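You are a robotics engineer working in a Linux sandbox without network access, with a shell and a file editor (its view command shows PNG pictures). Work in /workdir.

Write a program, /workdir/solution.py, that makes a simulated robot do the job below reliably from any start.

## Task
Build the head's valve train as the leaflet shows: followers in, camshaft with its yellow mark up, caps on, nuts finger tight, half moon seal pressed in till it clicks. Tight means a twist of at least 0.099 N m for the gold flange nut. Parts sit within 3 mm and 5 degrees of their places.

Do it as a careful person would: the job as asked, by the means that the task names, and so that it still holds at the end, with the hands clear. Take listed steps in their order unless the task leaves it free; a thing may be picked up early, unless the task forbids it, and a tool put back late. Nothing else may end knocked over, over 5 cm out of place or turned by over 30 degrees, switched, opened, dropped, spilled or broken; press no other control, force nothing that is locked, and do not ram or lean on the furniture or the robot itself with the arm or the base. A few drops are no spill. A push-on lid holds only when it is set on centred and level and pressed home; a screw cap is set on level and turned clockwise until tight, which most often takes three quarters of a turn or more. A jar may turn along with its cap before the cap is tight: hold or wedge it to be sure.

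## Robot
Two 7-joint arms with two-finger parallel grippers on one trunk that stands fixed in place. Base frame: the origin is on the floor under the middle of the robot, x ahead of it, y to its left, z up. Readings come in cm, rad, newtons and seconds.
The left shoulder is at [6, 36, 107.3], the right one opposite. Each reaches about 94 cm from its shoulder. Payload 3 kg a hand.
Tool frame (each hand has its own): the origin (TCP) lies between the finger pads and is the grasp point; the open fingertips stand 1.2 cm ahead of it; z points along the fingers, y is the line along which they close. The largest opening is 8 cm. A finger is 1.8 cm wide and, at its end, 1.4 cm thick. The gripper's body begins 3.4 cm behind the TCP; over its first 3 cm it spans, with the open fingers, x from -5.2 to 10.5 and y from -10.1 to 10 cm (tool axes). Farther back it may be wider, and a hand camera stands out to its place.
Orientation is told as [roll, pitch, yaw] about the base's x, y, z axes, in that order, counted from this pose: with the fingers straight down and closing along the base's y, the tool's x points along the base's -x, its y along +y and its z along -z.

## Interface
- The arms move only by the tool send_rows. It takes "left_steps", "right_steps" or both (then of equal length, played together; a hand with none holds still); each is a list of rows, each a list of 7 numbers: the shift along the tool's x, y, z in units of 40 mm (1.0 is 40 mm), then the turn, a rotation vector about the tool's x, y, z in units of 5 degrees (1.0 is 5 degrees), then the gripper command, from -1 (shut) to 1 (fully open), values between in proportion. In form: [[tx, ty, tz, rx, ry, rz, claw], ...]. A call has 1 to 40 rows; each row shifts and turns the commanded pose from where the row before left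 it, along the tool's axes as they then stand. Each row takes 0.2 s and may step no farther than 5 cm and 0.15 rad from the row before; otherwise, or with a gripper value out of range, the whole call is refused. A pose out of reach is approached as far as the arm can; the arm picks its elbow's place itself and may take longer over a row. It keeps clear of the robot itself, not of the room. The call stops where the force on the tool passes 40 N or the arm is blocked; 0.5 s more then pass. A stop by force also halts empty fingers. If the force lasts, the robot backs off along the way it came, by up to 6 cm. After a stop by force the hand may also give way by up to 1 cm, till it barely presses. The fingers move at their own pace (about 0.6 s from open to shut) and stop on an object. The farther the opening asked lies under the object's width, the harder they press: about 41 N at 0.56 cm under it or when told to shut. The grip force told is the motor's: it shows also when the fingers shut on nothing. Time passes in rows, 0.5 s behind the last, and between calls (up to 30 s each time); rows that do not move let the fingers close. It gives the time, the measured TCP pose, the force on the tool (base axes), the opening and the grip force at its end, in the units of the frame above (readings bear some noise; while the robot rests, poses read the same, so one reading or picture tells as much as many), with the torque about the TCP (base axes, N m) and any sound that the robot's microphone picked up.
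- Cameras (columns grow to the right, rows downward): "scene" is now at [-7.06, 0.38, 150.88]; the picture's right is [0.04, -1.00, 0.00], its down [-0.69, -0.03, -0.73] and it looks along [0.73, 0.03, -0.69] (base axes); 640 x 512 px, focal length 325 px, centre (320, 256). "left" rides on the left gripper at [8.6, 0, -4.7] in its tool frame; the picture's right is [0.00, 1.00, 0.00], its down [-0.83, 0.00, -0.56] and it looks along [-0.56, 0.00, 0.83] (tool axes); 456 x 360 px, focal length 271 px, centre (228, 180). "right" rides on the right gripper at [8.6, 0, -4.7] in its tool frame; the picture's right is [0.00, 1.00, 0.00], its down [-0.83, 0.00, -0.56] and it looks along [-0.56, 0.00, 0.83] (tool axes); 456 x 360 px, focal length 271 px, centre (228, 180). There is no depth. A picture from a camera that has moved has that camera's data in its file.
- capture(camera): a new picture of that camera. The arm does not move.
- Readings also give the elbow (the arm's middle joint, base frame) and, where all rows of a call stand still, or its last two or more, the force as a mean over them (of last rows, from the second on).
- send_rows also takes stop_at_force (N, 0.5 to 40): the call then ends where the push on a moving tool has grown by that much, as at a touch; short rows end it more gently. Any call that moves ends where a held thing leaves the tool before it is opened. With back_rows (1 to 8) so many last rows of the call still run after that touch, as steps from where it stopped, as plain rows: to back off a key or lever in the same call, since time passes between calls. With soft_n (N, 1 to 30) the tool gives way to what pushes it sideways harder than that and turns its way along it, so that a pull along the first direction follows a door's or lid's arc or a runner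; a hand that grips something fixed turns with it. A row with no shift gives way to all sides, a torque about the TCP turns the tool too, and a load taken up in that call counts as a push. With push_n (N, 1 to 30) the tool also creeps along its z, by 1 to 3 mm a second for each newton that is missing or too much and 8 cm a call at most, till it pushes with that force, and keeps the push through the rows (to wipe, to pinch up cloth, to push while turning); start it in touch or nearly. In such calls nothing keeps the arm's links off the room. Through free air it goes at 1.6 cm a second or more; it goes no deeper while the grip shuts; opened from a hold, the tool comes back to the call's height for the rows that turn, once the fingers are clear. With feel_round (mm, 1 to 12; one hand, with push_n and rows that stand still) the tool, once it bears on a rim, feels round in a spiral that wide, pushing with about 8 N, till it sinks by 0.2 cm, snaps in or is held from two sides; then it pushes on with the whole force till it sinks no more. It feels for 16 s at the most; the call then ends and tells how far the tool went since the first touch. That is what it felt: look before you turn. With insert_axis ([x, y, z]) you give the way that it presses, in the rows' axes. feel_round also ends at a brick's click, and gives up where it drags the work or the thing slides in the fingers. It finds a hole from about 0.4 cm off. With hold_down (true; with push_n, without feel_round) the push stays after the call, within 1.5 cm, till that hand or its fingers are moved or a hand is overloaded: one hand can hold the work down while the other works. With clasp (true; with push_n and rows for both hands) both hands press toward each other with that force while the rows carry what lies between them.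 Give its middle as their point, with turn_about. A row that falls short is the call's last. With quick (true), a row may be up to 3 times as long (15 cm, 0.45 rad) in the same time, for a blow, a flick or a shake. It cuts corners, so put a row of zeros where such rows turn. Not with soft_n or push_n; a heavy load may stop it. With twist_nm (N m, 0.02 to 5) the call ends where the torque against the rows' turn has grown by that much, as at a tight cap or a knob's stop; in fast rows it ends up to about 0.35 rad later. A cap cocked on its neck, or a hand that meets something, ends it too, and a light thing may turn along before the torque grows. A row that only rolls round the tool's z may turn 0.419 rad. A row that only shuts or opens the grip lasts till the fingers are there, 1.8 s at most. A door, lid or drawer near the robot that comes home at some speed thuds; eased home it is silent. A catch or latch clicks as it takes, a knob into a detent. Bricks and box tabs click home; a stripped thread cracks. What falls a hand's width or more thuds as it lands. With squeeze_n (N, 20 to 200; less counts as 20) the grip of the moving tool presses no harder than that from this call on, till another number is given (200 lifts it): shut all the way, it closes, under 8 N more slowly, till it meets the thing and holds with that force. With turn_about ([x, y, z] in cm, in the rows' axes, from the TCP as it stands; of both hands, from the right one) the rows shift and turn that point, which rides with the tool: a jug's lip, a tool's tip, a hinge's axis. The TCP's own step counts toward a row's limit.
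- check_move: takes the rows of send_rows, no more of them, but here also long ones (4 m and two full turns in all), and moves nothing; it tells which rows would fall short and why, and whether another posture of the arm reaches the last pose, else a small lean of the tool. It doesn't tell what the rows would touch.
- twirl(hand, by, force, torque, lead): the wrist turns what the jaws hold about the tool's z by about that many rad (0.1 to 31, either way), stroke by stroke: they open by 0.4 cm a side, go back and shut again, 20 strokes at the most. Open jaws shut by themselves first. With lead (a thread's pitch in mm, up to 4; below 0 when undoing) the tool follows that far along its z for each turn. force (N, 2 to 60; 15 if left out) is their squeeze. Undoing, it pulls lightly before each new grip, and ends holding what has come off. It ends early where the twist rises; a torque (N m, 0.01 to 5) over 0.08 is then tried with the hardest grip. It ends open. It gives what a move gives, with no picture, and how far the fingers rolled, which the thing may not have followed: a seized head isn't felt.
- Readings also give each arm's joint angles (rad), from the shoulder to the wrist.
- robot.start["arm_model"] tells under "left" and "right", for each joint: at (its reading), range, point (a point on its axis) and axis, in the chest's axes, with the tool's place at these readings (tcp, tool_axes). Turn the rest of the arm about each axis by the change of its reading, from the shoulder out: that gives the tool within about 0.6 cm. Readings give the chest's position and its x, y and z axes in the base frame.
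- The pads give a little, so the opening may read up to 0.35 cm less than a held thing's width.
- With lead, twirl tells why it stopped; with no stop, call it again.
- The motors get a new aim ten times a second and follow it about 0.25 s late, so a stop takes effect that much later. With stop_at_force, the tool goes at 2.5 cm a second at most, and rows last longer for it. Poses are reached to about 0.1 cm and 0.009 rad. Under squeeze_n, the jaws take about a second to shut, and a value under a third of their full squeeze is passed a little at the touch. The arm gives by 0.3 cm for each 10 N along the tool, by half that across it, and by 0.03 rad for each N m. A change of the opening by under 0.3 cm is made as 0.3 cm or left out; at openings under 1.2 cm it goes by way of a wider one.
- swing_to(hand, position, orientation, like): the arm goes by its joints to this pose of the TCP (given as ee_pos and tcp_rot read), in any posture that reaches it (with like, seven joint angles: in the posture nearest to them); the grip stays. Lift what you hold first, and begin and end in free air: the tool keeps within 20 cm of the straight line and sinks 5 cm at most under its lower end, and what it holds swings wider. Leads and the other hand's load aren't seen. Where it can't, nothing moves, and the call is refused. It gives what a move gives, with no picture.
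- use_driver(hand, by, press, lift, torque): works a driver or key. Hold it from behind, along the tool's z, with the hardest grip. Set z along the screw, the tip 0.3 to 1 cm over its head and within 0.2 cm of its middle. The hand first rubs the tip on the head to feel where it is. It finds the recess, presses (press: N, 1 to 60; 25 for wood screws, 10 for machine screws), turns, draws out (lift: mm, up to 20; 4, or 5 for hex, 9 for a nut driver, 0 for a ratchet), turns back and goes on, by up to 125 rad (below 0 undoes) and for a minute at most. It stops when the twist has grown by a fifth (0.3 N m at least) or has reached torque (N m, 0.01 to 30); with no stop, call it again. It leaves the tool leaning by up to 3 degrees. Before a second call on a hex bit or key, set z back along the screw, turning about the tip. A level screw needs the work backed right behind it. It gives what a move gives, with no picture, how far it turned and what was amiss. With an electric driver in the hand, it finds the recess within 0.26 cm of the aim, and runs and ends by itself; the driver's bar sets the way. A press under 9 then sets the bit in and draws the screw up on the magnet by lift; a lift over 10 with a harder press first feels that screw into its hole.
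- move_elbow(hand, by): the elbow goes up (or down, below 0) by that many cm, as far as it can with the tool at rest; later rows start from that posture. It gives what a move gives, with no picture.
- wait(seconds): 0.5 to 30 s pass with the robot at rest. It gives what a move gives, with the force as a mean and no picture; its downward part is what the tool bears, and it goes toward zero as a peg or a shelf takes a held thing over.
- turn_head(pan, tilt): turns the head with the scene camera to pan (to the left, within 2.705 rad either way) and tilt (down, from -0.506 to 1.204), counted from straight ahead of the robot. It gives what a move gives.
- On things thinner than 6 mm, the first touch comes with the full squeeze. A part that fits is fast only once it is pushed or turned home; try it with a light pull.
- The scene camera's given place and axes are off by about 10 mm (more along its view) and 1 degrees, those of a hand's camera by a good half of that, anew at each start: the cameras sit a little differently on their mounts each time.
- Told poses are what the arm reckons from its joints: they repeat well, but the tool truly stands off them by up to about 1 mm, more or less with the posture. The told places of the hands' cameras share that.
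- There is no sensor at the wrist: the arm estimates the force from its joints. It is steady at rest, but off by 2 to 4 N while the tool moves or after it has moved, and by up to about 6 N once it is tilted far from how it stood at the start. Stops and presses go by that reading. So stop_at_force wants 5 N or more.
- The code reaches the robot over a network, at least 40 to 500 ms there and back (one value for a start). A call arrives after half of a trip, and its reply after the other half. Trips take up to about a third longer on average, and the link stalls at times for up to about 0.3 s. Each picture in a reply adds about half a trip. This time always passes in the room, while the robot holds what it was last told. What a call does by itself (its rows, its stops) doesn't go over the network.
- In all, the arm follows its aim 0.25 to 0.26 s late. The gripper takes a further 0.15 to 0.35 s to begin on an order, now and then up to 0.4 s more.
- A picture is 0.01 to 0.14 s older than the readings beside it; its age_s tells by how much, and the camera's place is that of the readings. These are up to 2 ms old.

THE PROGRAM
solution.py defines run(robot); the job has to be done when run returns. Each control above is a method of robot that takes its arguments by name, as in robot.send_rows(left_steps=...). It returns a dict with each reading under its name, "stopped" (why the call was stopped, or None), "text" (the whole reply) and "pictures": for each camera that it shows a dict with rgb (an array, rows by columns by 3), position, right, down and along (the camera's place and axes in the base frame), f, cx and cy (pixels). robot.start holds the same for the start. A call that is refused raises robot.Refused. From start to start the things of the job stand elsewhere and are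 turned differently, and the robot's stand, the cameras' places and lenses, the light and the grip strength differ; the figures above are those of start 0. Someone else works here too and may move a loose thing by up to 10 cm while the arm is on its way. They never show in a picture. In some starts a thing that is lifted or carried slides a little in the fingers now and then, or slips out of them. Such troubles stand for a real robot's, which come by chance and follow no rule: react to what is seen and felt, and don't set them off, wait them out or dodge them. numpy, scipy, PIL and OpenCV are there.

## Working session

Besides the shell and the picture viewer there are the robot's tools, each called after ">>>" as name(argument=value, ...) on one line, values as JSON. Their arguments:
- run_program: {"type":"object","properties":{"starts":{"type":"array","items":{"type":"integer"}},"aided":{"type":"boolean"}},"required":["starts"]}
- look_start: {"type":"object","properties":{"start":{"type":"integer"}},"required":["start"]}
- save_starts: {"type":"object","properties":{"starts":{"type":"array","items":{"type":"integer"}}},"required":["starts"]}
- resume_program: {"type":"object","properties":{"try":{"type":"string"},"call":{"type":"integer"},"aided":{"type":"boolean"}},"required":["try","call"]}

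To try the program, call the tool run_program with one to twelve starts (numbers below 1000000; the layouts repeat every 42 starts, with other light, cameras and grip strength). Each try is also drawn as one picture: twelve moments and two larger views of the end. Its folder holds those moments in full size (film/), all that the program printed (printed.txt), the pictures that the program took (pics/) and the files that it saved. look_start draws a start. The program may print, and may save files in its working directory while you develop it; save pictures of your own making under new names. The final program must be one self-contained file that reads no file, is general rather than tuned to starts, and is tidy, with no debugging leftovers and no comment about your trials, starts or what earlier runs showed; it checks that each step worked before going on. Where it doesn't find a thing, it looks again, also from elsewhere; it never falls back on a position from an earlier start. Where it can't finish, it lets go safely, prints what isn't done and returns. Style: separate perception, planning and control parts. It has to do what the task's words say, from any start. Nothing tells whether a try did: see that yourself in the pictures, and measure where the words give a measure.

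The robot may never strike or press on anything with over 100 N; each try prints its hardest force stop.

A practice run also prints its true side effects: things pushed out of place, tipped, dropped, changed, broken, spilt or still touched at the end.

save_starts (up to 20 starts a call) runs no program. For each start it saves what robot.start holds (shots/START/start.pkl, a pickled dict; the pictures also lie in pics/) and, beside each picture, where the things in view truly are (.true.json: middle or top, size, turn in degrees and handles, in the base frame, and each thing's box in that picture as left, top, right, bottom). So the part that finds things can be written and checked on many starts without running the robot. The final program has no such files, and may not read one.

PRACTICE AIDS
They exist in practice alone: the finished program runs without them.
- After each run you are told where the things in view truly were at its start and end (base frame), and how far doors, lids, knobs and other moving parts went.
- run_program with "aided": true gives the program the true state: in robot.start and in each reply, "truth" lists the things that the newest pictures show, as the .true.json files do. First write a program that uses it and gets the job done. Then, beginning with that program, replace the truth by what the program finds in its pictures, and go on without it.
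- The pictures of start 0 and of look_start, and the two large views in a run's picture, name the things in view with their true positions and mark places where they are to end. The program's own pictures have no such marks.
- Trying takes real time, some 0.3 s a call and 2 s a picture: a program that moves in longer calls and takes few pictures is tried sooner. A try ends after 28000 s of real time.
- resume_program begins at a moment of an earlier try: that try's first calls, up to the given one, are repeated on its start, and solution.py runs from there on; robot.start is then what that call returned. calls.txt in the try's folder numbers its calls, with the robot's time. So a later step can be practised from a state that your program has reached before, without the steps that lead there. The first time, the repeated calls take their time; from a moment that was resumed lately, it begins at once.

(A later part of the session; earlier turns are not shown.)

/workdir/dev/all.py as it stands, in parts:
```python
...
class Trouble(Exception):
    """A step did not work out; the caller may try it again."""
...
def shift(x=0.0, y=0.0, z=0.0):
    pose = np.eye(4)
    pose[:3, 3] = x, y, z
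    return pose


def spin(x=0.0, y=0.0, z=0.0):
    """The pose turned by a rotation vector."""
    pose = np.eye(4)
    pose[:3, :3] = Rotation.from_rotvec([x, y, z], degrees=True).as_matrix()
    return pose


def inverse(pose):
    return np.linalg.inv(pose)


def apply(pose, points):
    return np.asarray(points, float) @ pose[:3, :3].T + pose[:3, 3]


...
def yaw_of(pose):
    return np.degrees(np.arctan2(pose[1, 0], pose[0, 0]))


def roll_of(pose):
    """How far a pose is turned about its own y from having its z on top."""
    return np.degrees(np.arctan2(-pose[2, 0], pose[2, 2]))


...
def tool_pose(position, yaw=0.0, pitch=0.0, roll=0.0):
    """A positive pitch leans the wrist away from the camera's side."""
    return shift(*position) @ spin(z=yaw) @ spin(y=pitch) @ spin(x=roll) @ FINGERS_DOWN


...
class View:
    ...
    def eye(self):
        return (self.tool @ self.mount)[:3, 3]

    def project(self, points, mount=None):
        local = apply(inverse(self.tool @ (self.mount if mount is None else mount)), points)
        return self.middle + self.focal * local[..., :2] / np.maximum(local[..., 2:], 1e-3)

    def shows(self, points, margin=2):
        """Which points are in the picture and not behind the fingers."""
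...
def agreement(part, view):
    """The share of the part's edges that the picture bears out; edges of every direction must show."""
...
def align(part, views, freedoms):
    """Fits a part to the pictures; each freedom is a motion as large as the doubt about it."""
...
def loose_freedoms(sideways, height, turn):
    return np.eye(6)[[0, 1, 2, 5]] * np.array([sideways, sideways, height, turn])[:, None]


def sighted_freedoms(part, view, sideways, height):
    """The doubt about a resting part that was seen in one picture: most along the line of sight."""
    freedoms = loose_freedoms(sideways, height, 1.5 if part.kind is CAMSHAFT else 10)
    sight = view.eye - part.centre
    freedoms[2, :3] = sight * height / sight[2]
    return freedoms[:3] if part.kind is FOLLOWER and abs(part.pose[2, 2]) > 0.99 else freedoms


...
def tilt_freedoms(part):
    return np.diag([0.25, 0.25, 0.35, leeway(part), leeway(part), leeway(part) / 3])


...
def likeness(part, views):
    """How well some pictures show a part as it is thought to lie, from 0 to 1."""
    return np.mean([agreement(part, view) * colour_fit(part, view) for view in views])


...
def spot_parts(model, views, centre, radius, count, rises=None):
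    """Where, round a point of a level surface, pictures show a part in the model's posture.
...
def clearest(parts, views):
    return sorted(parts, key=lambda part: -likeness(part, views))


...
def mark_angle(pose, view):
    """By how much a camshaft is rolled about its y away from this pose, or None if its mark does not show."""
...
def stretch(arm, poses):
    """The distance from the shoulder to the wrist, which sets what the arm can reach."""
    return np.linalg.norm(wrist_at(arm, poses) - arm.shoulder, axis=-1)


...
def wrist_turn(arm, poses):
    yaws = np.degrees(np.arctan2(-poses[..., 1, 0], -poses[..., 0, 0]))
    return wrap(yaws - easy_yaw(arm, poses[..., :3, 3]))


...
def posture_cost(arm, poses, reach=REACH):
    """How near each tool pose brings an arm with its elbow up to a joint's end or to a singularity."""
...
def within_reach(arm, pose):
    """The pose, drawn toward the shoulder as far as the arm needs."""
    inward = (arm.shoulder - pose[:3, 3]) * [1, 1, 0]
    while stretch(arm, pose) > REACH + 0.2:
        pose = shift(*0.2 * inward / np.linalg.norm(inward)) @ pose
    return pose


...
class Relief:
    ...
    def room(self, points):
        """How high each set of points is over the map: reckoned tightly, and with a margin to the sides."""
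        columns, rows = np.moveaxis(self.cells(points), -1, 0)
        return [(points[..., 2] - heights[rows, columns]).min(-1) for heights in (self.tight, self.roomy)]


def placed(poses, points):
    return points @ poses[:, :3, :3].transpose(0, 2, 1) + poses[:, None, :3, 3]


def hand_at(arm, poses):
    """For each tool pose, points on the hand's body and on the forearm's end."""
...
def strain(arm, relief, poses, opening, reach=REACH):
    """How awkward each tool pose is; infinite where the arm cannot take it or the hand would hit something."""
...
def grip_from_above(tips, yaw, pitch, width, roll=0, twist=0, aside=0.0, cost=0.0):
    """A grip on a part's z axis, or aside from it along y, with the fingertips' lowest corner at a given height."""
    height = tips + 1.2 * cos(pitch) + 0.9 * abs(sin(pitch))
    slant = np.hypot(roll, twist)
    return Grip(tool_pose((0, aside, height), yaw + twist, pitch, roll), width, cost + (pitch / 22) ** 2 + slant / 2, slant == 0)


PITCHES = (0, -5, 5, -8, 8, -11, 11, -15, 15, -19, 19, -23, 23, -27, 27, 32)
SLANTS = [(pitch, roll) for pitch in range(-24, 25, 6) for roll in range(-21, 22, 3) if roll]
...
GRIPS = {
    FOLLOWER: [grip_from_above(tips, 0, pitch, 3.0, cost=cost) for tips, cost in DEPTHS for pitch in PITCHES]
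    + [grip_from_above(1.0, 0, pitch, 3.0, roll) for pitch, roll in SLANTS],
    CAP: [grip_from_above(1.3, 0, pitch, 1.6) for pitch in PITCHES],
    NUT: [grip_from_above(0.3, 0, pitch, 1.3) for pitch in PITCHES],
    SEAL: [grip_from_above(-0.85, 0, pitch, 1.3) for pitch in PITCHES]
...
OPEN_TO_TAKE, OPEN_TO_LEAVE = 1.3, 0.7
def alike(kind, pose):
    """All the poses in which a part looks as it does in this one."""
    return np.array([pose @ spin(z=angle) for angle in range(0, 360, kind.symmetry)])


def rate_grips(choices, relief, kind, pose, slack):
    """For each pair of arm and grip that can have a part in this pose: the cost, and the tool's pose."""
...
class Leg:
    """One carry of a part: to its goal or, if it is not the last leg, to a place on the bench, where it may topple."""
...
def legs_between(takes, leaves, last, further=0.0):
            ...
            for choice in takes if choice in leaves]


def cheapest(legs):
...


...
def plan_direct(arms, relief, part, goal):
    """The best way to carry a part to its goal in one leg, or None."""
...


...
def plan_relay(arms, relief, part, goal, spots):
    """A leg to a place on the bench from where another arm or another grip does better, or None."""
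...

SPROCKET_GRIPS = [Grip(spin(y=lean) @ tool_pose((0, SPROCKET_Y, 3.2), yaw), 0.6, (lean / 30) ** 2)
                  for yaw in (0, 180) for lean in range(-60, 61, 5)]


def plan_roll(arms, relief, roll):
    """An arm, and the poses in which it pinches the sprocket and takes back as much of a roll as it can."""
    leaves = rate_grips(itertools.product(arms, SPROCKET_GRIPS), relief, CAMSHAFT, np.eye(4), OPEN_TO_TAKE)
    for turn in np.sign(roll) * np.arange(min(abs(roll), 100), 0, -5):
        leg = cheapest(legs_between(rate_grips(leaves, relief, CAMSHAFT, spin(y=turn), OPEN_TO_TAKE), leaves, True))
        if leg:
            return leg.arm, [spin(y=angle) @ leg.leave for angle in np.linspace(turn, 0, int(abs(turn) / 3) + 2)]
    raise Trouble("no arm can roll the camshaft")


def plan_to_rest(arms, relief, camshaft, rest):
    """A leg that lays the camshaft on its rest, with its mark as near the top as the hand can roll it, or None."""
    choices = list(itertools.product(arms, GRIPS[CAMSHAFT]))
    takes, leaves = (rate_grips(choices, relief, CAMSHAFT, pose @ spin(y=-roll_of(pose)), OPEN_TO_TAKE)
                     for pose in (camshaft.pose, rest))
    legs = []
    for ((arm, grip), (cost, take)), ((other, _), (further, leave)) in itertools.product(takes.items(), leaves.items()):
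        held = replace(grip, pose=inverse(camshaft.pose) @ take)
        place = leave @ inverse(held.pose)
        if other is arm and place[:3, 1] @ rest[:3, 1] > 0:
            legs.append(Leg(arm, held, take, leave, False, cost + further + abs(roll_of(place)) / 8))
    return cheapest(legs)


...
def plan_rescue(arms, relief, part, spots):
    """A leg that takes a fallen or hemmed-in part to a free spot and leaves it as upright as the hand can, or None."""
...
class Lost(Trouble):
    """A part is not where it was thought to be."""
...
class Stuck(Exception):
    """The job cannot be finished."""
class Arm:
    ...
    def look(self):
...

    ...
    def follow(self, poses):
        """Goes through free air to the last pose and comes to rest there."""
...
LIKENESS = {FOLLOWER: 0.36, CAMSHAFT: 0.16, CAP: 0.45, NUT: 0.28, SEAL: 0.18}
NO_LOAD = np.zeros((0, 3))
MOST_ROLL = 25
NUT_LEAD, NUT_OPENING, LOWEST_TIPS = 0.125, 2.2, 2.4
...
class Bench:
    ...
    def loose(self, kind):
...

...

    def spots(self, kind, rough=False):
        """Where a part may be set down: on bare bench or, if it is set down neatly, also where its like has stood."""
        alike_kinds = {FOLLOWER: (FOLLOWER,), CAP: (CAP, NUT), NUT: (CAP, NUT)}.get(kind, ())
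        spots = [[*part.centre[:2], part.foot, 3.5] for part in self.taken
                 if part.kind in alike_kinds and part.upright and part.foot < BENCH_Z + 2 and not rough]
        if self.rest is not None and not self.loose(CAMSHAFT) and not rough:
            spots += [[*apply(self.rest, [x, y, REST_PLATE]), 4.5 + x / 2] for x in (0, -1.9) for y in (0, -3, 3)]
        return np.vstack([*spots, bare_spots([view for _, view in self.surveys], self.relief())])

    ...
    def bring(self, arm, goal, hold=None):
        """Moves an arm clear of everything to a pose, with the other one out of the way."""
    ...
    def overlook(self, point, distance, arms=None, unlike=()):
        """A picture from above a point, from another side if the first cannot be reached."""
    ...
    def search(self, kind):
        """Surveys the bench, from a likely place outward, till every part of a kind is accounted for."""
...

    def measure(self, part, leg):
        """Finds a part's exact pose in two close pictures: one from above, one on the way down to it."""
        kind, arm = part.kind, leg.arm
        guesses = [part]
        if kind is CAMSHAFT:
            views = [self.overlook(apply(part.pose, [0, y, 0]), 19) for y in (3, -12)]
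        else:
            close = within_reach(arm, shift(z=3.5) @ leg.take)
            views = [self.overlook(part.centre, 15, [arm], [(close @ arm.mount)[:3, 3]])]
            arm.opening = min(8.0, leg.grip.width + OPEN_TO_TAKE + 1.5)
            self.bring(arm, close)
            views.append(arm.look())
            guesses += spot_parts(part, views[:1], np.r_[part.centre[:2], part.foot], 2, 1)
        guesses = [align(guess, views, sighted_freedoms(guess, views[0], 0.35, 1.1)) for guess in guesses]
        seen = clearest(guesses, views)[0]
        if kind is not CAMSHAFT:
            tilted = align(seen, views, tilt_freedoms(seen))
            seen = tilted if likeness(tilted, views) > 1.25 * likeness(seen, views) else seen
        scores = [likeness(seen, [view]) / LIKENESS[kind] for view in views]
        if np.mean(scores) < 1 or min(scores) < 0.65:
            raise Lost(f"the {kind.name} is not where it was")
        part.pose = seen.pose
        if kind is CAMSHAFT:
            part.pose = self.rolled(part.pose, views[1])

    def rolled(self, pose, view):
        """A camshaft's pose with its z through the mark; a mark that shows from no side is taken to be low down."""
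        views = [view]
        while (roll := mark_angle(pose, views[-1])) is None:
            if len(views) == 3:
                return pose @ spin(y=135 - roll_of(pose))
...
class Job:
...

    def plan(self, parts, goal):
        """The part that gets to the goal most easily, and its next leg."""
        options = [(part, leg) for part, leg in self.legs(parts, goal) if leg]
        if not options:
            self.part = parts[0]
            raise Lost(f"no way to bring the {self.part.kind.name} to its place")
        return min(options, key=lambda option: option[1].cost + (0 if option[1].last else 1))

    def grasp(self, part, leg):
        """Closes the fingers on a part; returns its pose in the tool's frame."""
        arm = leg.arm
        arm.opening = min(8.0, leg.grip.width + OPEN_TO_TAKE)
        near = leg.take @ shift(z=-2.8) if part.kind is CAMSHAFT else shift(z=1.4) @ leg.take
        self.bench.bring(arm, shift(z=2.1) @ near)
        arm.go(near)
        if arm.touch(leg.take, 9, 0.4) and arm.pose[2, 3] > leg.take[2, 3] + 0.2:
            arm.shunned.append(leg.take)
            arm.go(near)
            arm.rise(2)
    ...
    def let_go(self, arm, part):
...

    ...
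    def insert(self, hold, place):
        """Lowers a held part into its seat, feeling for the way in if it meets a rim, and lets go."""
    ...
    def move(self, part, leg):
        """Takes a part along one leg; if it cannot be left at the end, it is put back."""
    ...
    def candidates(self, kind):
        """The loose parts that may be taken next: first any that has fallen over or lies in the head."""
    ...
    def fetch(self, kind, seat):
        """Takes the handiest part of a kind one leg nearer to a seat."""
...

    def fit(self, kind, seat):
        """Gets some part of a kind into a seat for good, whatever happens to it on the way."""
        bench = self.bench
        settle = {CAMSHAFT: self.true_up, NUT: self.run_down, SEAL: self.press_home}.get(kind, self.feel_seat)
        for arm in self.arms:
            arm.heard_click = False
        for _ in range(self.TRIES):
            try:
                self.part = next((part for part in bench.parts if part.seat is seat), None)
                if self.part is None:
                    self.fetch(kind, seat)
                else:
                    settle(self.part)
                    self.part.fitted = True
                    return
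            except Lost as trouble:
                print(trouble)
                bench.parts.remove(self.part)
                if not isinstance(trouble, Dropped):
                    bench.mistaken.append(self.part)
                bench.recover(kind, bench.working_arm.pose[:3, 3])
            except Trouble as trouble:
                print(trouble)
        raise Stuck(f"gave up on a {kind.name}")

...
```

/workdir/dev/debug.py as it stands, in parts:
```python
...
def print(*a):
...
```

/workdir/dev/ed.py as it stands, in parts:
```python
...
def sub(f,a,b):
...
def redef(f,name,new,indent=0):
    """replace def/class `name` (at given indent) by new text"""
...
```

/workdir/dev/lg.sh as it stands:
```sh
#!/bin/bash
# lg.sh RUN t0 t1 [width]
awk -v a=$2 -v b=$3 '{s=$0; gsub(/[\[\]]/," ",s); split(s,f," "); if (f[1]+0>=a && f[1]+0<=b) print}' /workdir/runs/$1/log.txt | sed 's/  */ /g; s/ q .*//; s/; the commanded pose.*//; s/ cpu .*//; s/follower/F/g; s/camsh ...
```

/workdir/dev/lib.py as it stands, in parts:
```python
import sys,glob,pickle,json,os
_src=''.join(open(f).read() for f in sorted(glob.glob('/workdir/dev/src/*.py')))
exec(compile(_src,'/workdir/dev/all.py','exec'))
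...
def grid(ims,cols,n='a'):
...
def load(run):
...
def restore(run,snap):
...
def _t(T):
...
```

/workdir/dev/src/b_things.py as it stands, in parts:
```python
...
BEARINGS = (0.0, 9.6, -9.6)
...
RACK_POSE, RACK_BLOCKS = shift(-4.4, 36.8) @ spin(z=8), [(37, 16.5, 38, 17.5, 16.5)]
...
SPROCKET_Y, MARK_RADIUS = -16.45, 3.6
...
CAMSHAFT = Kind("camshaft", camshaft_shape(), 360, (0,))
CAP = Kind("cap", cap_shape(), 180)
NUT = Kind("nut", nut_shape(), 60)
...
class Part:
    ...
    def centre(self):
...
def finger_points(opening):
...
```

```bash
cd /workdir && cat > /tmp/e.py <<'EOF'
import sys; sys.path.insert(0,'/workdir/dev')
from ed import *
sub('a_','''def roll_of(pose):
    """How far a pose is turned about its own y from having its z on top."""
    return np.degrees(np.arctan2(-pose[2, 0], pose[2, 2]))
''','''def unrolled(pose):
    """The pose turned about its own y till its z is on top."""
    return pose @ spin(y=np.degrees(np.arctan2(pose[2, 0], pose[2, 2])))
''')
redef('e_','plan_roll','''
def plan_roll(arms, relief, camshaft, roll):
    """A leg that pinches the sprocket and takes back a camshaft's roll, or as much of it as is easy; or None."""
    legs = []
    leaves = rate_grips(itertools.product(arms, SPROCKET_GRIPS), relief, CAMSHAFT, camshaft.pose, OPEN_TO_TAKE)
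    for turn in np.arange(min(abs(roll), 60), 0, -10):
        takes = rate_grips(leaves, relief, CAMSHAFT, camshaft.pose @ spin(y=turn * np.sign(roll)), OPEN_TO_TAKE)
        legs += legs_between(takes, leaves, False, abs(roll) / turn * 3)
    return cheapest(legs)
''')
redef('e_','plan_to_rest','''
def plan_to_rest(arms, relief, camshaft, rest):
    """A leg that lays the camshaft on its rest, however that rolls it, or None."""
    choices = list(itertools.product(arms, GRIPS[CAMSHAFT]))
    takes, leaves = (rate_grips(choices, relief, CAMSHAFT, pose, OPEN_TO_TAKE) for pose in (camshaft.pose, rest))
    return cheapest([Leg(arm, grip, take, leave, False, cost + further)
                     for (arm, grip), (cost, take) in takes.items() for (other, end), (further, leave) in leaves.items()
                     if other is arm and grip.pose[1, 0] * end.pose[1, 0] > 0])
''')
sub('e_','for lean in range(-60, 61, 5)]','for lean in range(-40, 41, 5)]')
redef('g_','measure','''
    def measure(self, part, leg):
        """Finds a small part's exact pose in two close pictures: one from above, one on the way down to it."""
        arm = leg.arm
        close = within_reach(arm, shift(z=3.5) @ leg.take)
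        views = [self.overlook(part.centre, 15, [arm], [(close @ arm.mount)[:3, 3]])]
        arm.opening = min(8.0, leg.grip.width + OPEN_TO_TAKE + 1.5)
        self.bring(arm, close)
        views.append(arm.look())
        self.refine(part, [part] + spot_parts(part, views[:1], np.r_[part.centre[:2], part.foot], 2, 1), views)

    def measure_camshaft(self, camshaft):
        """Finds the camshaft's exact pose in a picture of each half; returns its roll."""
        camshaft.pose = unrolled(camshaft.pose)
        views = [self.overlook(apply(camshaft.pose, [0, y, 0]), 19) for y in (3, -12)]
        self.refine(camshaft, [camshaft], views)
        camshaft.pose = unrolled(camshaft.pose)
        return self.roll(camshaft.pose, views[1])

    @staticmethod
    def refine(part, guesses, views):
        """Gives a part the pose, near one of some guesses, that the pictures bear out."""
        seen = clearest([align(guess, views, sighted_freedoms(guess, views[0], 0.35, 1.1)) for guess in guesses], views)[0]
        tilted = align(seen, views, tilt_freedoms(seen))
        seen = tilted if likeness(tilted, views) > 1.25 * likeness(seen, views) else seen
        scores = [likeness(seen, [view]) / LIKENESS[part.kind] for view in views]
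        if np.mean(scores) < 1 or min(scores) < 0.65:
            raise Lost(f"the {part.kind.name} is not where it was")
        part.pose = seen.pose
''',4)
redef('g_','rolled','''
    def roll(self, pose, view):
        """How far the camshaft's mark is from the top; if it shows from no side, it is taken to be low down."""
        views = [view]
        while (roll := mark_angle(pose, views[-1])) is None:
            if len(views) == 3:
                return 135
            views.append(self.overlook(apply(pose, [0, SPROCKET_Y, 0]), 17, unlike=[each.eye for each in views]))
        return roll
''',4)
redef('g_','legs','',4)
redef('g_','plan','''
    def plan(self, parts, goal):
        """The small part that gets to the goal most easily, and its next leg."""
        bench, kind = self.bench, parts[0].kind
        upright = [part for part in parts if part.upright]
        options = [(part, plan_direct(self.arms, bench.relief(part), part, goal)) for part in upright]
        if upright and not any(leg and leg.cost < 4 for _, leg in options):
            spots = bench.spots(kind)
            options += [(part, plan_relay(self.arms, bench.relief(part), part, goal, spots)) for part in upright]
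        if not any(leg for _, leg in options):
            spots = bench.spots(kind, rough=True)
            options = [(part, plan_rescue(self.arms, bench.relief(part), part, spots)) for part in parts]
        options = [(part, leg) for part, leg in options if leg]
        if not options:
            self.part = parts[0]
            raise Lost(f"no way to bring the {kind.name} to its place")
        return min(options, key=lambda option: option[1].cost + (0 if option[1].last else 1))
''',4)
redef('g_','true_up','''
    def roll_back(self, camshaft, roll):
        """Takes back some of the camshaft's roll where it lies, by its sprocket."""
        leg = plan_roll(self.arms, self.bench.relief(camshaft), camshaft, roll)
        if leg is None:
            raise Trouble("no arm can roll the camshaft")
        self.grasp(camshaft, leg)
        try:
            leg.arm.follow(about_axis(camshaft.pose, leg.take, leg.leave))
        finally:
            self.let_go(leg.arm, camshaft)

    def true_up(self, camshaft):
        """Rolls the camshaft in its bearings till its mark is up; if it is too far round, it has to come out again."""
        camshaft.pose = np.eye(4)
        for _ in range(6):
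            view = self.bench.overlook(np.array([0, SPROCKET_Y + 3, 0]), 17)
            seen = align(camshaft, [view], loose_freedoms(0.3, 0.3, 0.5))
            if agreement(seen, view) < 0.6 * LIKENESS[CAMSHAFT] or np.linalg.norm(seen.pose[:3, 3]) > 0.35:
                raise Lost("the camshaft does not lie in its bearings")
            roll = self.bench.roll(seen.pose, view)
            if abs(roll) < 2:
                return
            if abs(roll) > 2 * MOST_ROLL and not camshaft.fitted:
                camshaft.seat = None
                break
            self.roll_back(camshaft, roll)
        raise Trouble("the camshaft's mark is not up")
''',4)
sub('g_','MOST_ROLL = 25','MOST_ROLL = 15')
sub('e_','''def plan_to_rest(''','''def about_axis(pose, start, goal):
    """The poses from one to another that is turned from it about the y axis of a pose."""
    change = inverse(pose) @ goal @ inverse(start) @ pose
    turn = Rotation.from_matrix(change[:3, :3]).as_rotvec(degrees=True)[1]
    return [pose @ spin(y=angle) @ inverse(pose) @ start for angle in np.linspace(0, turn, int(abs(turn) / 3) + 2)]


def plan_to_rest(''')
sub('g_','''    def fit(self, kind, seat):''','''    def fetch_camshaft(self, kind, seat):
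        """Lays the camshaft in its bearings if its mark is about up; if not, it goes on its rest to be rolled."""
        bench = self.bench
        self.part = camshaft = self.candidates(kind)[0]
        roll, relief = bench.measure_camshaft(camshaft), bench.relief(camshaft)
        leg = plan_direct(self.arms, relief, camshaft, seat) if abs(roll) < MOST_ROLL else None
        if leg:
            self.move(camshaft, leg)
            camshaft.seat = seat
        elif abs(roll) >= MOST_ROLL and bench.on_rest(camshaft):
            self.roll_back(camshaft, roll)
        elif bench.rest is not None and (leg := plan_to_rest(self.arms, relief, camshaft, bench.rest)):
            self.move(camshaft, leg)
        else:
            raise Stuck("no way to bring the camshaft to its place")

    def fit(self, kind, seat):''')
sub('g_','''        settle = {CAMSHAFT''','''        fetch = self.fetch_camshaft if kind is CAMSHAFT else self.fetch
        settle = {CAMSHAFT''')
sub('g_','''                    self.fetch(kind, seat)''','''                    fetch(kind, seat)''')
sub('g_','''    def spots(self, kind, rough=False):''','''    def on_rest(self, camshaft):
        journals = [[0, y, 0] for y in BEARINGS]
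        return self.rest is not None and np.all(np.abs(apply(inverse(self.rest) @ camshaft.pose, journals) - journals) < [0.6, 1.5, 0.8])

    def spots(self, kind, rough=False):''')
EOF
python /tmp/e.py; cat > /tmp/t.py <<'EOF'
exec(open('/workdir/dev/lib.py').read())
for run,snap in (('034_start54',7-1),('034_start49',6),('034_start58',6),('034_start56',6),('034_start82',6),('033_start62',6)):
  job,L=restore(run,snap); b=job.bench
  c=b.loose(CAMSHAFT)[0]
  for pose in (b.rest,np.eye(4)):
   c.pose=pose
   for roll in (135,-30,8):
    leg=plan_roll(job.arms,b.relief(c),c,roll); P=about_axis(pose,leg.take,leg.leave)
    print(run,roll,leg.arm.side,_t(P[0]),_t(P[-1]),len(P),strain(leg.arm,b.relief(c),np.array(P),1.9).max().round(1),np.abs(P[-1]-leg.leave).max().round(3))
  leg=plan_to_rest(job.arms,b.relief(c),c,b.rest); print(leg.arm.side,_t(leg.take),_t(leg.leave))
EOF
python /tmp/t.py
```

```text
034_start54 135 left (-13.5 -14.4 -4.6|-174 -0 0) (-15.5 -14.6 -5.3|-174 40 -0) 15 1.7 0.0
034_start54 -30 left (-15.3 -14.6 -5.1|-174 35 -0) (-13.7 -14.4 -4.6|-174 5 0) 11 1.1 0.0
034_start54 8 right (-13.3 -14.4 -4.6|6 3 0) (-13.7 -14.4 -4.6|6 -5 -0) 4 0.1 0.0
034_start54 135 right (0.6 -16.4 3.2|0 10 0) (-1.6 -16.4 2.8|0 -30 0) 15 2.7 0.0
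034_start54 -30 right (-1.4 -16.5 2.9|0 -25 0) (0.3 -16.5 3.2|0 5 0) 11 1.2 0.0
034_start54 8 right (0.2 -16.4 3.2|0 3 0) (-0.3 -16.4 3.2|0 -5 0) 4 0.0 0.0
left (-0.1 -4.8 0.3|-90 -0 25) (-14.8 -2.8 -7.5|-84 -0 25)
034_start49 135 left (-13.8 -16.6 -4.7|3 15 0) (-16.0 -16.7 -4.9|3 -25 0) 15 1.2 0.0
034_start49 -30 left (-15.7 -16.7 -4.8|3 -20 0) (-14.1 -16.6 -4.6|3 10 0) 11 0.6 0.0
034_start49 8 right (-14.2 -16.6 -4.6|3 8 0) (-14.6 -16.6 -4.6|3 -0 0) 4 0.0 0.0
034_start49 135 right (0.0 -16.4 3.2|0 -0 0) (-1.6 -16.4 2.8|0 -30 0) 11 1.4 0.0
034_start49 -30 right (-1.6 -16.4 2.8|0 -30 0) (0.0 -16.4 3.2|0 -0 0) 11 1.4 0.0
034_start49 8 right (-0.1 -16.4 3.2|0 -2 0) (-0.6 -16.4 3.2|0 -10 0) 4 0.0 0.0
right (-0.1 -4.8 0.3|90 -0 -20) (-15.3 -4.9 -7.5|93 -0 -20)
034_start58 135 right (-14.7 -16.6 -5.1|-5 30 0) (-16.3 -16.4 -4.6|-5 -0 0) 11 1.2 0.0
034_start58 -30 right (-16.3 -16.4 -4.6|-5 -0 0) (-14.7 -16.6 -5.1|-5 30 0) 11 1.2 0.0
034_start58 8 right (-15.3 -16.5 -4.8|-5 18 0) (-15.7 -16.5 -4.7|-5 10 0) 4 0.0 0.0
034_start58 135 right (2.1 -16.4 2.5|0 40 0) (-0.6 -16.4 3.2|0 -10 0) 18 0.3 0.0
034_start58 -30 right (-0.3 -16.4 3.2|0 -5 0) (1.4 -16.4 2.9|0 25 0) 11 0.0 0.0
034_start58 8 right (0.4 -16.4 3.2|0 8 0) (0.0 -16.4 3.2|0 0 0) 4 0.0 0.0
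right (-0.0 -4.8 0.3|90 -0 0) (-15.4 -4.8 -7.6|85 -0 -20)
034_start56 135 right (-16.2 -16.8 -5.2|-1 35 -0) (-18.3 -16.8 -4.6|-1 -5 -0) 15 0.9 0.0
034_start56 -30 right (-18.0 -16.8 -4.6|-1 -0 -0) (-16.4 -16.8 -5.0|-1 30 0) 11 0.1 0.0
034_start56 8 right (-17.3 -16.8 -4.7|-1 13 0) (-17.7 -16.8 -4.6|-1 5 0) 4 0.0 0.0
034_start56 135 right (0.6 -16.4 3.2|0 10 0) (-1.1 -16.4 3.0|0 -20 0) 11 0.7 0.0
034_start56 -30 right (-1.1 -16.4 3.0|0 -20 0) (0.6 -16.4 3.2|0 10 0) 11 0.7 0.0
034_start56 8 right (0.4 -16.4 3.2|0 8 0) (0.0 -16.4 3.2|0 0 0) 4 0.0 0.0
right (-0.0 -4.8 0.3|90 -0 0) (-17.8 -5.1 -7.5|89 -0 0)
034_start82 135 right (-13.9 -14.9 -4.8|6 20 0) (-15.5 -15.1 -4.6|6 -10 -0) 11 1.4 0.0
034_start82 -30 right (-15.3 -15.1 -4.6|6 -5 -0) (-14.2 -15.0 -4.7|6 15 -0) 8 0.6 0.0
034_start82 8 right (-14.5 -15.0 -4.6|6 8 0) (-15.0 -15.0 -4.6|6 -0 0) 4 0.0 0.0
034_start82 135 right (0.6 -16.4 3.2|0 10 0) (-1.1 -16.4 3.0|0 -20 0) 11 0.7 0.0
034_start82 -30 right (-1.1 -16.4 3.0|0 -20 0) (0.6 -16.4 3.2|0 10 0) 11 0.7 0.0
034_start82 8 right (0.4 -16.4 3.2|0 8 0) (0.0 -16.4 3.2|0 0 0) 4 0.0 0.0
right (-0.0 -4.8 0.3|90 -0 0) (-16.3 -3.4 -7.5|96 -0 -10)
033_start62 135 right (-14.7 -14.9 -4.9|-5 25 -0) (-16.3 -14.8 -4.6|-5 -5 0) 11 0.8 0.0
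033_start62 -30 right (-16.1 -14.8 -4.6|-5 0 -0) (-15.0 -14.9 -4.8|-5 20 0) 8 0.1 0.0
033_start62 8 right (-15.6 -14.9 -4.6|-5 8 0) (-16.1 -14.8 -4.6|-5 0 -0) 4 0.0 0.0
033_start62 135 right (0.6 -16.4 3.2|0 10 0) (-1.1 -16.4 3.0|0 -20 0) 11 0.7 0.0
033_start62 -30 right (-1.1 -16.4 3.0|0 -20 0) (0.6 -16.4 3.2|0 10 0) 11 0.7 0.0
033_start62 8 right (0.4 -16.4 3.2|0 8 0) (0.0 -16.4 3.2|0 0 0) 4 0.0 0.0
right (-0.0 -4.8 0.3|90 -0 0) (-15.2 -3.2 -7.5|85 -0 -20)
```

```bash
cd /workdir && cat > /tmp/e.py <<'EOF'
import sys; sys.path.insert(0,'/workdir/dev')
from ed import *
sub('e_','tool_pose((0, SPROCKET_Y, 3.2), yaw), 0.6,','tool_pose((0, SPROCKET_Y, 3.2), yaw), 0.7,')
redef('g_','fetch_camshaft','''
    def fetch_camshaft(self, kind, seat):
        """Lays the camshaft in its bearings if its mark is about up; if not, it goes on its rest and is rolled there."""
        bench = self.bench
        self.part = camshaft = self.candidates(kind)[0]
        for _ in range(10):
            roll = bench.measure_camshaft(camshaft)
            if abs(roll) < MOST_ROLL or not bench.on_rest(camshaft):
                break
            self.roll_back(camshaft, roll)
        relief = bench.relief(camshaft)
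        if abs(roll) < MOST_ROLL and (leg := plan_direct(self.arms, relief, camshaft, seat)):
            self.move(camshaft, leg)
            camshaft.seat = seat
        elif bench.rest is not None and (leg := plan_to_rest(self.arms, relief, camshaft, bench.rest)):
            self.move(camshaft, leg)
        else:
            raise Stuck("no way to bring the camshaft to its place")
''',4)
EOF
python /tmp/e.py; dev/lg.sh 034_start68 640 822 230 | grep -e "plan" -e PRINT -e "inspect" | head -20; cat > /tmp/t.py <<'EOF'
exec(open('/workdir/dev/lib.py').read())
job,L=restore('034_start68',9); b=job.bench
print([(p.kind.name,p.pose[:3,3].round(1),round(yaw_of(p.pose))) for p in b.parts if p.kind in (CAP,NUT)])
c=b.loose(CAP)[0]; rel=b.relief(c)
for x in (2.3,2.5):
  c.pose[0,3]=x
  for arm in job.arms[1:]:
   for g in GRIPS[CAP]:
    P=alike(CAP,c.pose)@g.pose
    pc=posture_cost(arm,P); body=hand_at(arm,P)
    print(x,[_t(p) for p in P],stretch(arm,P).round(1),pc.round(1),rel.room(body)[0].round(1),rel.room(placed(P,finger_points(2.9)))[0].round(1),wrist_turn(arm,P).round())
  break
EOF
python /tmp/t.py
```

```text
[ 643.8] < plan [cap(-6.6 -23.0 -11.1 | 89.9 0 0.0), Leg[right take(-6.6 -23.0 -8.5 | 89.9 -11.0 0) leave(0 0.0 3.7 | 0 -11.0 0) last=True w=1.6 cost=0.46]]
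[ 683.3] < plan [cap(-2.3 -23.0 -11.0 | 89.6 0 0.0), Leg[right take(-2.3 -23.0 -8.3 | 89.6 -23.0 0) leave(0 9.6 3.8 | 0 -23.0 0) last=True w=1.6 cost=2.27]]
[ 697.9] < plan [cap(-2.1 -23.1 -11.1 | 89.9 0 0.0), Leg[right take(-2.1 -23.1 -8.4 | 89.9 -23.0 0) leave(0 9.6 3.8 | 0 -23.0 0) last=True w=1.6 cost=2.32]]
[ 749.0] < plan [cap(2.3 -23.0 -11.0 | 89.7 0 0.0), Leg[right take(2.3 -23.0 -8.5 | 89.7 0 0) leave(0 -9.6 3.6 | 0 0 0) last=True w=1.6 cost=0.95]]
[ 769.5] PRINT no way to bring the cap to its place
[ 788.2] > inspect cap [ 2.3 -22.9 -10.1 ]
[ 819.1] < inspect [1.623, cap(2.5 -23.0 -11.2 | 90.1 0 0.0)]
[ 819.1] PRINT no way to bring the cap to its place
[('nut', array([-16.2, -27.4, -10.6]), 49), ('nut', array([-16.2, -18.6, -10.5]), -5), ('nut', array([-11.7, -27.4, -10.5]), 58), ('nut', array([-16.2, -23. , -10.6]), 32), ('nut', array([-11.6, -23. , -10.8]), 63), ('nut', array([-11.7, -18.6, -10.6]), -3), ('cap', array([-0.,  0.,  0.]), 0), ('cap', array([-0. ,  9.6,  0. ]), 0), ('cap', array([  2.3, -23. , -11.1]), 90)]
2.3 ['(2.3 -23.0 -8.6|90 -0 0)', '(2.3 -23.0 -8.6|-90 -0 0)'] [68.8 68.8] [0.  0.2] [ 3. -7.] [2.3 2.3] [  36. -144.]
2.3 ['(2.3 -23.0 -8.5|90 -5 0)', '(2.3 -23.0 -8.5|-90 -5 0)'] [68.6 69.1] [0.  0.3] [ 6.  -7.5] [2.3 2.3] [  36. -144.]
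2.3 ['(2.3 -23.0 -8.5|90 5 -0)', '(2.3 -23.0 -8.5|-90 5 -0)'] [69.1 68.6] [0.  0.2] [ 2.9 -6.3] [2.3 2.3] [  36. -144.]
2.3 ['(2.3 -23.0 -8.5|90 -8 0)', '(2.3 -23.0 -8.5|-90 -8 0)'] [68.4 69.3] [0.  0.3] [ 5.9 -7.8] [2.3 2.3] [  36. -144.]
2.3 ['(2.3 -23.0 -8.5|90 8 0)', '(2.3 -23.0 -8.5|-90 8 0)'] [69.3 68.4] [0.  0.2] [-6.2 -6. ] [2.3 2.3] [  36. -144.]
2.3 ['(2.3 -23.0 -8.4|90 -11 0)', '(2.3 -23.0 -8.4|-90 -11 0)'] [68.3 69.5] [0.  0.4] [ 2.6 -8.1] [2.3 2.3] [  36. -144.]
2.3 ['(2.3 -23.0 -8.4|90 11 -0)', '(2.3 -23.0 -8.4|-90 11 0)'] [69.5 68.3] [0.  0.2] [-8.1 -5.6] [2.3 2.3] [  36. -144.]
2.3 ['(2.3 -23.0 -8.4|90 -15 -0)', '(2.3 -23.0 -8.4|-90 -15 0)'] [68.3 69.8] [0.  0.6] [ 5.5 -8.6] [2.3 2.3] [  36. -144.]
2.3 ['(2.3 -23.0 -8.4|90 15 0)', '(2.3 -23.0 -8.4|-90 15 0)'] [69.8 68.3] [0.2 0.2] [-8.5 -4.9] [2.3 2.3] [  36. -144.]
2.3 ['(2.3 -23.0 -8.4|90 -19 0)', '(2.3 -23.0 -8.4|-90 -19 0)'] [68.2 70.2] [0.  0.8] [ 5.  -8.8] [2.3 2.3] [  36. -144.]
2.3 ['(2.3 -23.0 -8.4|90 19 0)', '(2.3 -23.0 -8.4|-90 19 0)'] [70.2 68.2] [0.4 0.2] [-8.9 -4.2] [2.3 2.3] [  36. -144.]
2.3 ['(2.3 -23.0 -8.3|90 -23 0)', '(2.3 -23.0 -8.3|-90 -23 -0)'] [68.2 70.6] [0.  1.1] [ 1.7 -9.3] [2.3 2.3] [  36. -144.]
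2.3 ['(2.3 -23.0 -8.3|90 23 -0)', '(2.3 -23.0 -8.3|-90 23 -0)'] [70.6 68.2] [0.6 0.2] [-9.3 -3.7] [2.3 2.3] [  36. -144.]
2.3 ['(2.3 -23.0 -8.3|90 -27 0)', '(2.3 -23.0 -8.3|-90 -27 0)'] [68.2 71. ] [ 0. inf] [  3.6 -10. ] [2.3 2.3] [  36. -144.]
2.3 ['(2.3 -23.0 -8.3|90 27 0)', '(2.3 -23.0 -8.3|-90 27 0)'] [71.  68.2] [0.8 0.2] [-9.8 -2.9] [2.3 2.3] [  36. -144.]
2.3 ['(2.3 -23.0 -8.3|90 32 0)', '(2.3 -23.0 -8.3|-90 32 0)'] [71.6 68.3] [inf 0.2] [-10.3  -0.6] [2.3 2.3] [  36. -144.]
```

```bash
cd /workdir && cat > /tmp/v.py <<'EOF'
exec(open('/workdir/dev/lib.py').read())
L=load('034_start68'); V=L['V']
pts=np.array([[12.7,-22.8,-2.9],[12.7,-22.8,-12.05],[12.7,-10,-2.9],[12.7,-10,-12.05]])
sel=[i for i,r in enumerate(L['views']) if not np.allclose(r['origin'],np.eye(4)) and V[i].shows(pts[:2],25).all()]
print(sel)
eyes=[];ims=[]
for i in sel:
    v=V[i]
    if any(np.linalg.norm(v.eye-e)<7 for e in eyes): continue
    eyes.append(v.eye); im=(255*(v.rgb/255)**.7).astype(np.uint8).copy()
    for a,b in (([12.7,-22.8,-2.9],[12.7,-22.8,-12.05]),([12.7,-22.8,-2.9],[12.7,-12,-2.9]),([12.7,-22.8,-2.9],[17.7,-22.8,5.1])):
        p=v.project(np.array([a,b],float)); cv2.line(im,tuple(p[0].astype(int).tolist()),tuple(p[1].astype(int).tolist()),(255,0,0),1)
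    cv2.putText(im,f"{i} {v.eye.round()}",(3,16),0,.5,(0,255,0),1); ims.append(im)
grid(ims[:6],3)
EOF
python /tmp/v.py
```

```text
[5, 100]
```

View /workdir/view/a.png

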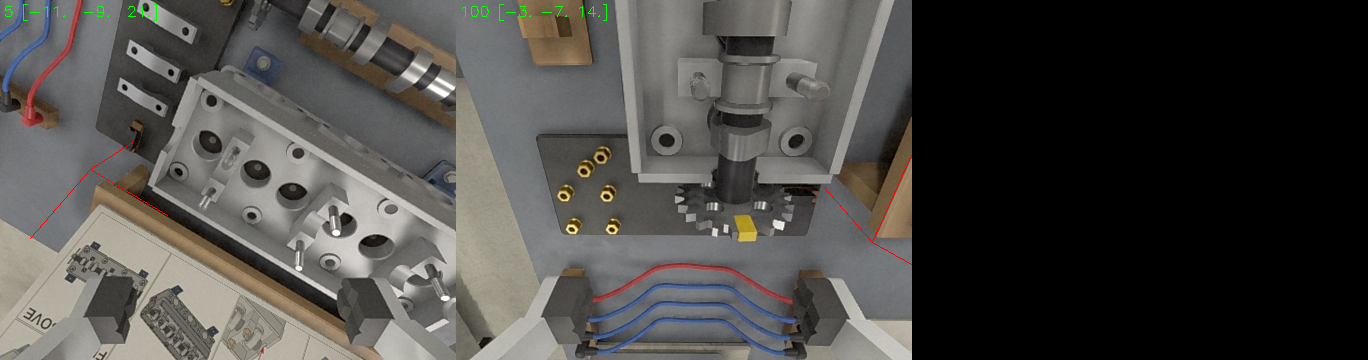

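```bash
cd /workdir && cat > /tmp/e.py <<'EOF'
import sys; sys.path.insert(0,'/workdir/dev')
from ed import *
sub('e_','''    CAP: [grip_from_above(1.3, 0, pitch, 1.6) for pitch in PITCHES],''','''    CAP: [grip_from_above(1.3, 0, pitch, 1.6) for pitch in PITCHES]
    + [grip_from_above(1.1, 0, pitch, 1.6, roll) for pitch, roll in SLANTS if abs(roll) < 16],''')
EOF
python /tmp/e.py; cat > /tmp/t.py <<'EOF'
exec(open('/workdir/dev/lib.py').read())
job,L=restore('034_start68',9); b=job.bench
c=b.loose(CAP)[0]
for x,y in ((2.3,-23),(2.5,-23),(3.2,-23),(4,-22.5),(5,-23)):
  c.pose[:2,3]=x,y
  try:
    p,leg=job.plan([c],shift(0,-9.6,1.1)); print(x,leg.arm.side,_t(leg.take),_t(leg.leave),leg.last,leg.topples,round(leg.cost,1))
  except Trouble as t: print(x,t)
EOF
python /tmp/t.py; grep -n -B3 -A1 "blocked" runs/034_start58/log.txt runs/034_start56/log.txt | sed 's/  */ /g; s/runs.034_//; s/.log.txt//' | cut -c1-260 | head -44
```

```text
2.3 right (2.3 -23.0 -8.6|90 -0 0) (0.0 -9.6 3.6|0 -0 0) True False 0.9
2.5 right (2.5 -23.0 -8.8|90 -0 -3) (-14.0 -0.6 -8.7|0 -0 -3) False False 4.8
3.2 right (3.2 -23.0 -8.8|90 -0 -12) (-14.0 -0.6 -8.7|0 0 -12) False False 9.7
4 right (4.0 -22.5 -8.6|90 -18 -12) (-14.1 5.4 -8.5|0 -18 -12) False False 11.0
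5 right (5.0 -23.0 -8.5|90 -24 -15) (-14.0 -0.6 -8.4|0 -24 -15) False False 14.9
start58-230-[ 465.8] > measure follower(-5.64 19.39 -10.48 | 7.0 0.0 0.0) Leg[left take(-5.64 19.39 -8.08 | -103.0 -23.0 0.0) leave(-14.00 26.75 -9.64 | 150.0 -23.0 0.0) last=False w=3.0 cost=4.46]
start58-231-[ 487.7] look 38 left (-11.87 15.69 -3.98 | -149.9 41.8 -0.1) true follower head [-5.42 19.44 -9.76] tool [1.7 0. 9.28] yaw -78.0 tilt 0 q 
start58-232-[ 494.5] RACK left -0.2 wrist [-9.86 33.02 14.42] model [-11.34 31.61 15.19] left [-0.75 -0.58 0.33]
start58:233:[ 494.5] #159 left 28 {} (-6.27 18.62 -2.46 | -103.8 -23.9 -0.4) gap 5.8 F [-1.2, 1.6, -1.7] | row 26 (left hand): the arm was blocked; the commanded pose is now the measured one 
start58:234:[ 494.5] PRINT the left arm was stopped on its way: stopped in row 26 (left hand): the arm was blocked; the commanded pose is now the measured one
start58-235-[ 494.5] < plan [follower(-5.64 19.39 -10.48 | 7.0 0.0 0.0), Leg[left take(-5.64 19.39 -8.10 | -33.0 -19.0 -0.0) leave(-13.25 23.00 -9.67 | -120.0 -19.0 0.0) last=False w=3.0 cost=4.77]] cpu 5.5
start58-236-[ 494.5] > measure follower(-5.64 19.39 -10.48 | 7.0 0.0 0.0) Leg[left take(-5.64 19.39 -8.10 | -33.0 -19.0 -0.0) leave(-13.25 23.00 -9.67 | -120.0 -19.0 0.0) last=False w=3.0 cost=4.77]
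start58-237-[ 501.4] RACK left -0.1 wrist [-9.99 33. 14.54] model [-11.4 31.61 15.34] left [-0.75 -0.58 0.33]
start58:238:[ 501.4] #160 left 23 {} (-6.15 18.59 -2.23 | -104.0 -23.9 0.2) gap 7.98 F [0.0, 2.7, -1.9] | row 2 (left hand): the arm was blocked; the commanded pose is now the measured one 
start58-239-[ 502.8] RACK left -0.1 wrist [-10.03 33.17 15.26] model [-11.51 31.74 16.04] left [-0.75 -0.58 0.32]
start58:240:[ 502.8] #161 left 17 {} (-6.28 18.69 -1.52 | -104.0 -23.9 0.2) gap 7.98 F [1.5, 1.8, -1.8] | row 2 (left hand): the arm was blocked; the commanded pose is now the measured one 
start58-241-[ 509.0] look 39 left (-10.52 19.34 -1.69 | 180.0 19.9 0.1) true follower head [-5.42 19.44 -9.76] tool [ 2.05 -0.12 9.32] yaw -78.0 tilt 0 q 
--
start58-289-[ 622.0] > measure follower(6.09 21.79 -10.69 | 7.0 0.0 0.0) Leg[left take(6.09 21.79 -8.33 | -73.0 -12.0 15.0) leave(-6.85 25.49 -8.60 | -20.0 -12.0 15.0) last=False w=3.0 cost=11.47]
start58-290-[ 644.2] look 47 left (-2.26 16.91 4.46 | -149.9 41.8 0.0) q [ 0.5 1.1 0.7 1.1 -1.4 1.4 -1.2]
start58-291-[ 650.4] RACK left -1.3 wrist [-3.49 31.71 17.11] model [-6.44 29.44 16.39] left [-0.87 -0.42 -0.24]
start58:292:[ 650.4] #205 left 26 {} (6.21 21.36 -0.36 | -73.3 -12.2 15.3) gap 5.8 F [0.6, -0.3, -2.9] | row 23 (left hand): the arm was blocked (hand on something outside); the commanded pose is now the measured one 
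start58:293:[ 650.4] PRINT the left arm was stopped on its way: stopped in row 23 (left hand): the arm was blocked (hand on something outside); the commanded pose is now the measured one
start58-294-[ 650.4] < plan [follower(6.09 21.79 -10.69 | 7.0 0.0 0.0), Leg[left take(6.09 21.79 -8.33 | -123.0 12.0 21.0) leave(-6.85 25.49 -8.60 | -90.0 12.0 21.0) last=False w=3.0 cost=14.53]] cpu 6.9
--
start58-303-[ 667.8] < plan [follower(6.21 21.88 -10.94 | 14.0 0.0 0.0), Leg[left take(6.21 21.88 -8.58 | -126.0 12.0 21.0) leave(-6.85 25.49 -8.60 | -90.0 12.0 21.0) last=False w=3.0 cost=14.48]] cpu 6.9
start58-304-[ 667.8] > grasp 
start58-305-[ 678.1] RACK left -1.0 wrist [-4.48 31.27 15.02] model [-7.89 29.06 13.64] left [-0.88 -0.3 -0.37]
start58:306:[ 678.1] #210 left 11 {} (6.18 21.68 -2.28 | -126.3 12.0 21.4) gap 4.31 F [-0.2, 0.1, -2.8] | row 8 (left hand): the arm was blocked (hand on something outside); the commanded pose is now the measured one 
start58:307:[ 678.1] PRINT the left arm was stopped on its way: stopped in row 8 (left hand): the arm was blocked (hand on something outside); the commanded pose is now the measured one
start58-308-[ 678.1] < plan [follower(6.21 21.88 -10.94 | 14.0 0.0 0.0), Leg[right take(6.21 21.88 -8.65 | -146.0 6.0 18.0) leave(-6.85 25.49 -8.68 | -160.0 6.0 18.0) last=False w=3.0 cost=15.21]] cpu 6.4
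start58-309-[ 678.1] > measure follower(6.21 21.88 -10.94 | 14.0 0.0 0.0) Leg[right take(6.21 21.88 -8.65 | -146.0 6.0 18.0) leave(-6.85 25.49 -8.68 | -160.0 6.0 18.0) last=False w=3.0 cost=15.21]
start58-310-[ 685.9] RACK left -1.1 wrist [-4.52 31.28 15.32] model [-7.95 29.07 13.99] left [-0.88 -0.3 -0.37]
start58:311:[ 685.9] #212 left 43 {} (6.11 21.67 -1.94 | -126.3 11.9 21.4) gap 4.31 F [0.5, -0.2, -2.6] | row 2 (left hand): the arm was blocked; the commanded pose is now the measured one 
start58:312:[ 688.0] SWING left [0.22, 1.229, 0.784, 1.136, -1.283, 0.855, -0.967] -> [0.25, 1.253, 0.782, 1.082, -1.267, 0.871, -0.99] stopped (left hand): the arm was blocked (hand on something outside); the commanded pose is now the measured one
start58-313-[ 693.2] OFF AIM (6.21 14.64 5.69 | -90.0 32.0 0.0) (6.45 14.15 6.52 | -90.7 32.1 1.6) [0.176, 0.534, -0.073, 1.799, 0.805, 0.878, 1.155] [6.5, -10.1, 14.0]
--
start56-377-[ 849.5] < plan [follower(4.43 25.23 -11.03 | 7.0 0.0 0.0), Leg[left take(4.43 25.23 -8.76 | -43.0 -8.0 -0.0) leave(-15.00 25.75 -9.79 | -110.0 -8.0 0.0) last=False w=3.0 cost=4.66]] cpu 1.6
start56-378-[ 849.5] > grasp 
start56-379-[ 860.5] RACK left -0.7 wrist [-5.46 30.86 15.27] model [-6.1 29.12 15.39] left [-0.45 -0.89 0.04]
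start56:380:[ 860.5] #255 left 39 {} (4.44 24.97 -4.05 | -43.1 -8.0 -0.2) gap 4.3 F [2.4, 0.6, -0.2] | row 37 (left hand): the arm was blocked; the commanded pose is now the measured one 
start56:381:[ 860.5] PRINT the left arm was stopped on its way: stopped in row 37 (left hand): the arm was blocked; the commanded pose is now the measured one
start56-382-[ 860.5] < plan [follower(4.43 25.23 -11.03 | 7.0 0.0 0.0), Leg[left take(4.43 25.23 -8.73 | -143.0 11.0 0.0) leave(-15.00 25.75 -9.75 | -70.0 11.0 0.0) last=False w=3.0 cost=4.92]] cpu 3.3
```

```bash
cd /workdir && cat > /tmp/t.py <<'EOF'
exec(open('/workdir/dev/lib.py').read())
import re
for d in sorted(glob.glob('/workdir/runs/03[0-4]_*'))+sorted(glob.glob('/workdir/runs/02[89]_*')):
    rows=[]; L=open(d+'/log.txt').read().split('\n')
    for i,l in enumerate(L):
        m=re.search(r'RACK (\w+) (\S+) wrist \[(.*?)\] model \[(.*?)\]',l)
        if m:
            w,mo=(np.array(m.group(k).split(),float) for k in (3,4)); p=apply(inverse(RACK_POSE),mo)
            dm=np.linalg.norm(np.maximum([-1-p[0],-1-p[1],p[2]-16.5],0)); rows.append((float(m.group(2)),dm,np.linalg.norm(w-mo),'blocked' in L[i+1],m.group(1)[0],w))
    if rows:
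        rows.sort(key=lambda r:r[0]); seen=[]; out=[]
        for r in rows:
            if all(np.linalg.norm(r[5]-s)>2.5 for s in seen): seen.append(r[5]); out.append(f"{r[4]}{r[0]}/{r[1]:.1f}/e{r[2]:.1f}{'B' if r[3] else ''}")
        print(os.path.basename(d),' '.join(out[:6]))
EOF
python /tmp/t.py
```

```text
030_start1 l3.0/11.3/e2.8
030_start14 l0.1/6.3/e0.7 l1.4/8.0/e1.1
030_start16 l0.2/7.0/e1.4 l0.2/6.8/e1.2B l0.3/7.0/e1.3 l0.4/6.8/e1.0 r0.5/15.6/e1.9 r0.6/15.7/e1.9
031_start0 l1.2/8.1/e1.4
031_start14 l0.8/10.2/e3.9 l1.5/11.2/e4.4 l2.3/11.8/e4.6 l2.3/11.9/e4.7 l2.9/12.2/e4.2
031_start16 l-1.2/6.1/e3.1B r-0.6/16.1/e5.0 l-0.4/6.8/e1.9B l-0.1/7.4/e2.2 r-0.0/15.4/e2.2 r0.3/15.4/e2.1
031_start7 l2.5/10.3/e2.3
032_start0 l2.5/9.5/e2.5
032_start14 l-0.9/6.5/e2.1B l-0.4/6.5/e1.4 l1.3/8.6/e2.0 l1.5/8.8/e1.9 l1.6/8.1/e1.0 l2.3/9.8/e2.1
032_start20 l1.3/9.3/e2.5 l1.3/9.1/e2.4 l1.9/9.2/e2.6
033_start45 l2.0/9.3/e1.9 l2.0/9.4/e2.0
033_start48 l1.3/6.5/e0.4 l1.9/9.6/e2.3 l2.1/9.7/e2.2 l2.6/9.0/e0.9
033_start62 l0.1/8.2/e2.7 l0.3/8.0/e2.3 l0.6/8.6/e2.6 l1.6/10.4/e3.6 l2.1/9.4/e1.9 l2.3/9.9/e2.5
034_start44 l0.8/8.8/e2.5 l1.0/9.0/e2.6
034_start50 l1.8/8.5/e1.3
034_start53 l3.0/8.8/e0.4
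034_start56 l-0.7/6.6/e1.9B l0.4/8.2/e2.6 l0.6/8.3/e2.4 l1.7/8.0/e0.8 l2.3/9.9/e2.3 l2.3/9.8/e2.1
034_start58 l-1.3/6.3/e3.8B r-1.0/15.3/e3.2 l-1.0/7.0/e4.2 r-0.6/15.4/e3.1 l-0.2/7.3/e2.2B l0.3/6.9/e1.4
034_start70 l1.6/8.9/e1.9 l1.8/9.3/e2.0
034_start82 l1.8/7.9/e0.6
```

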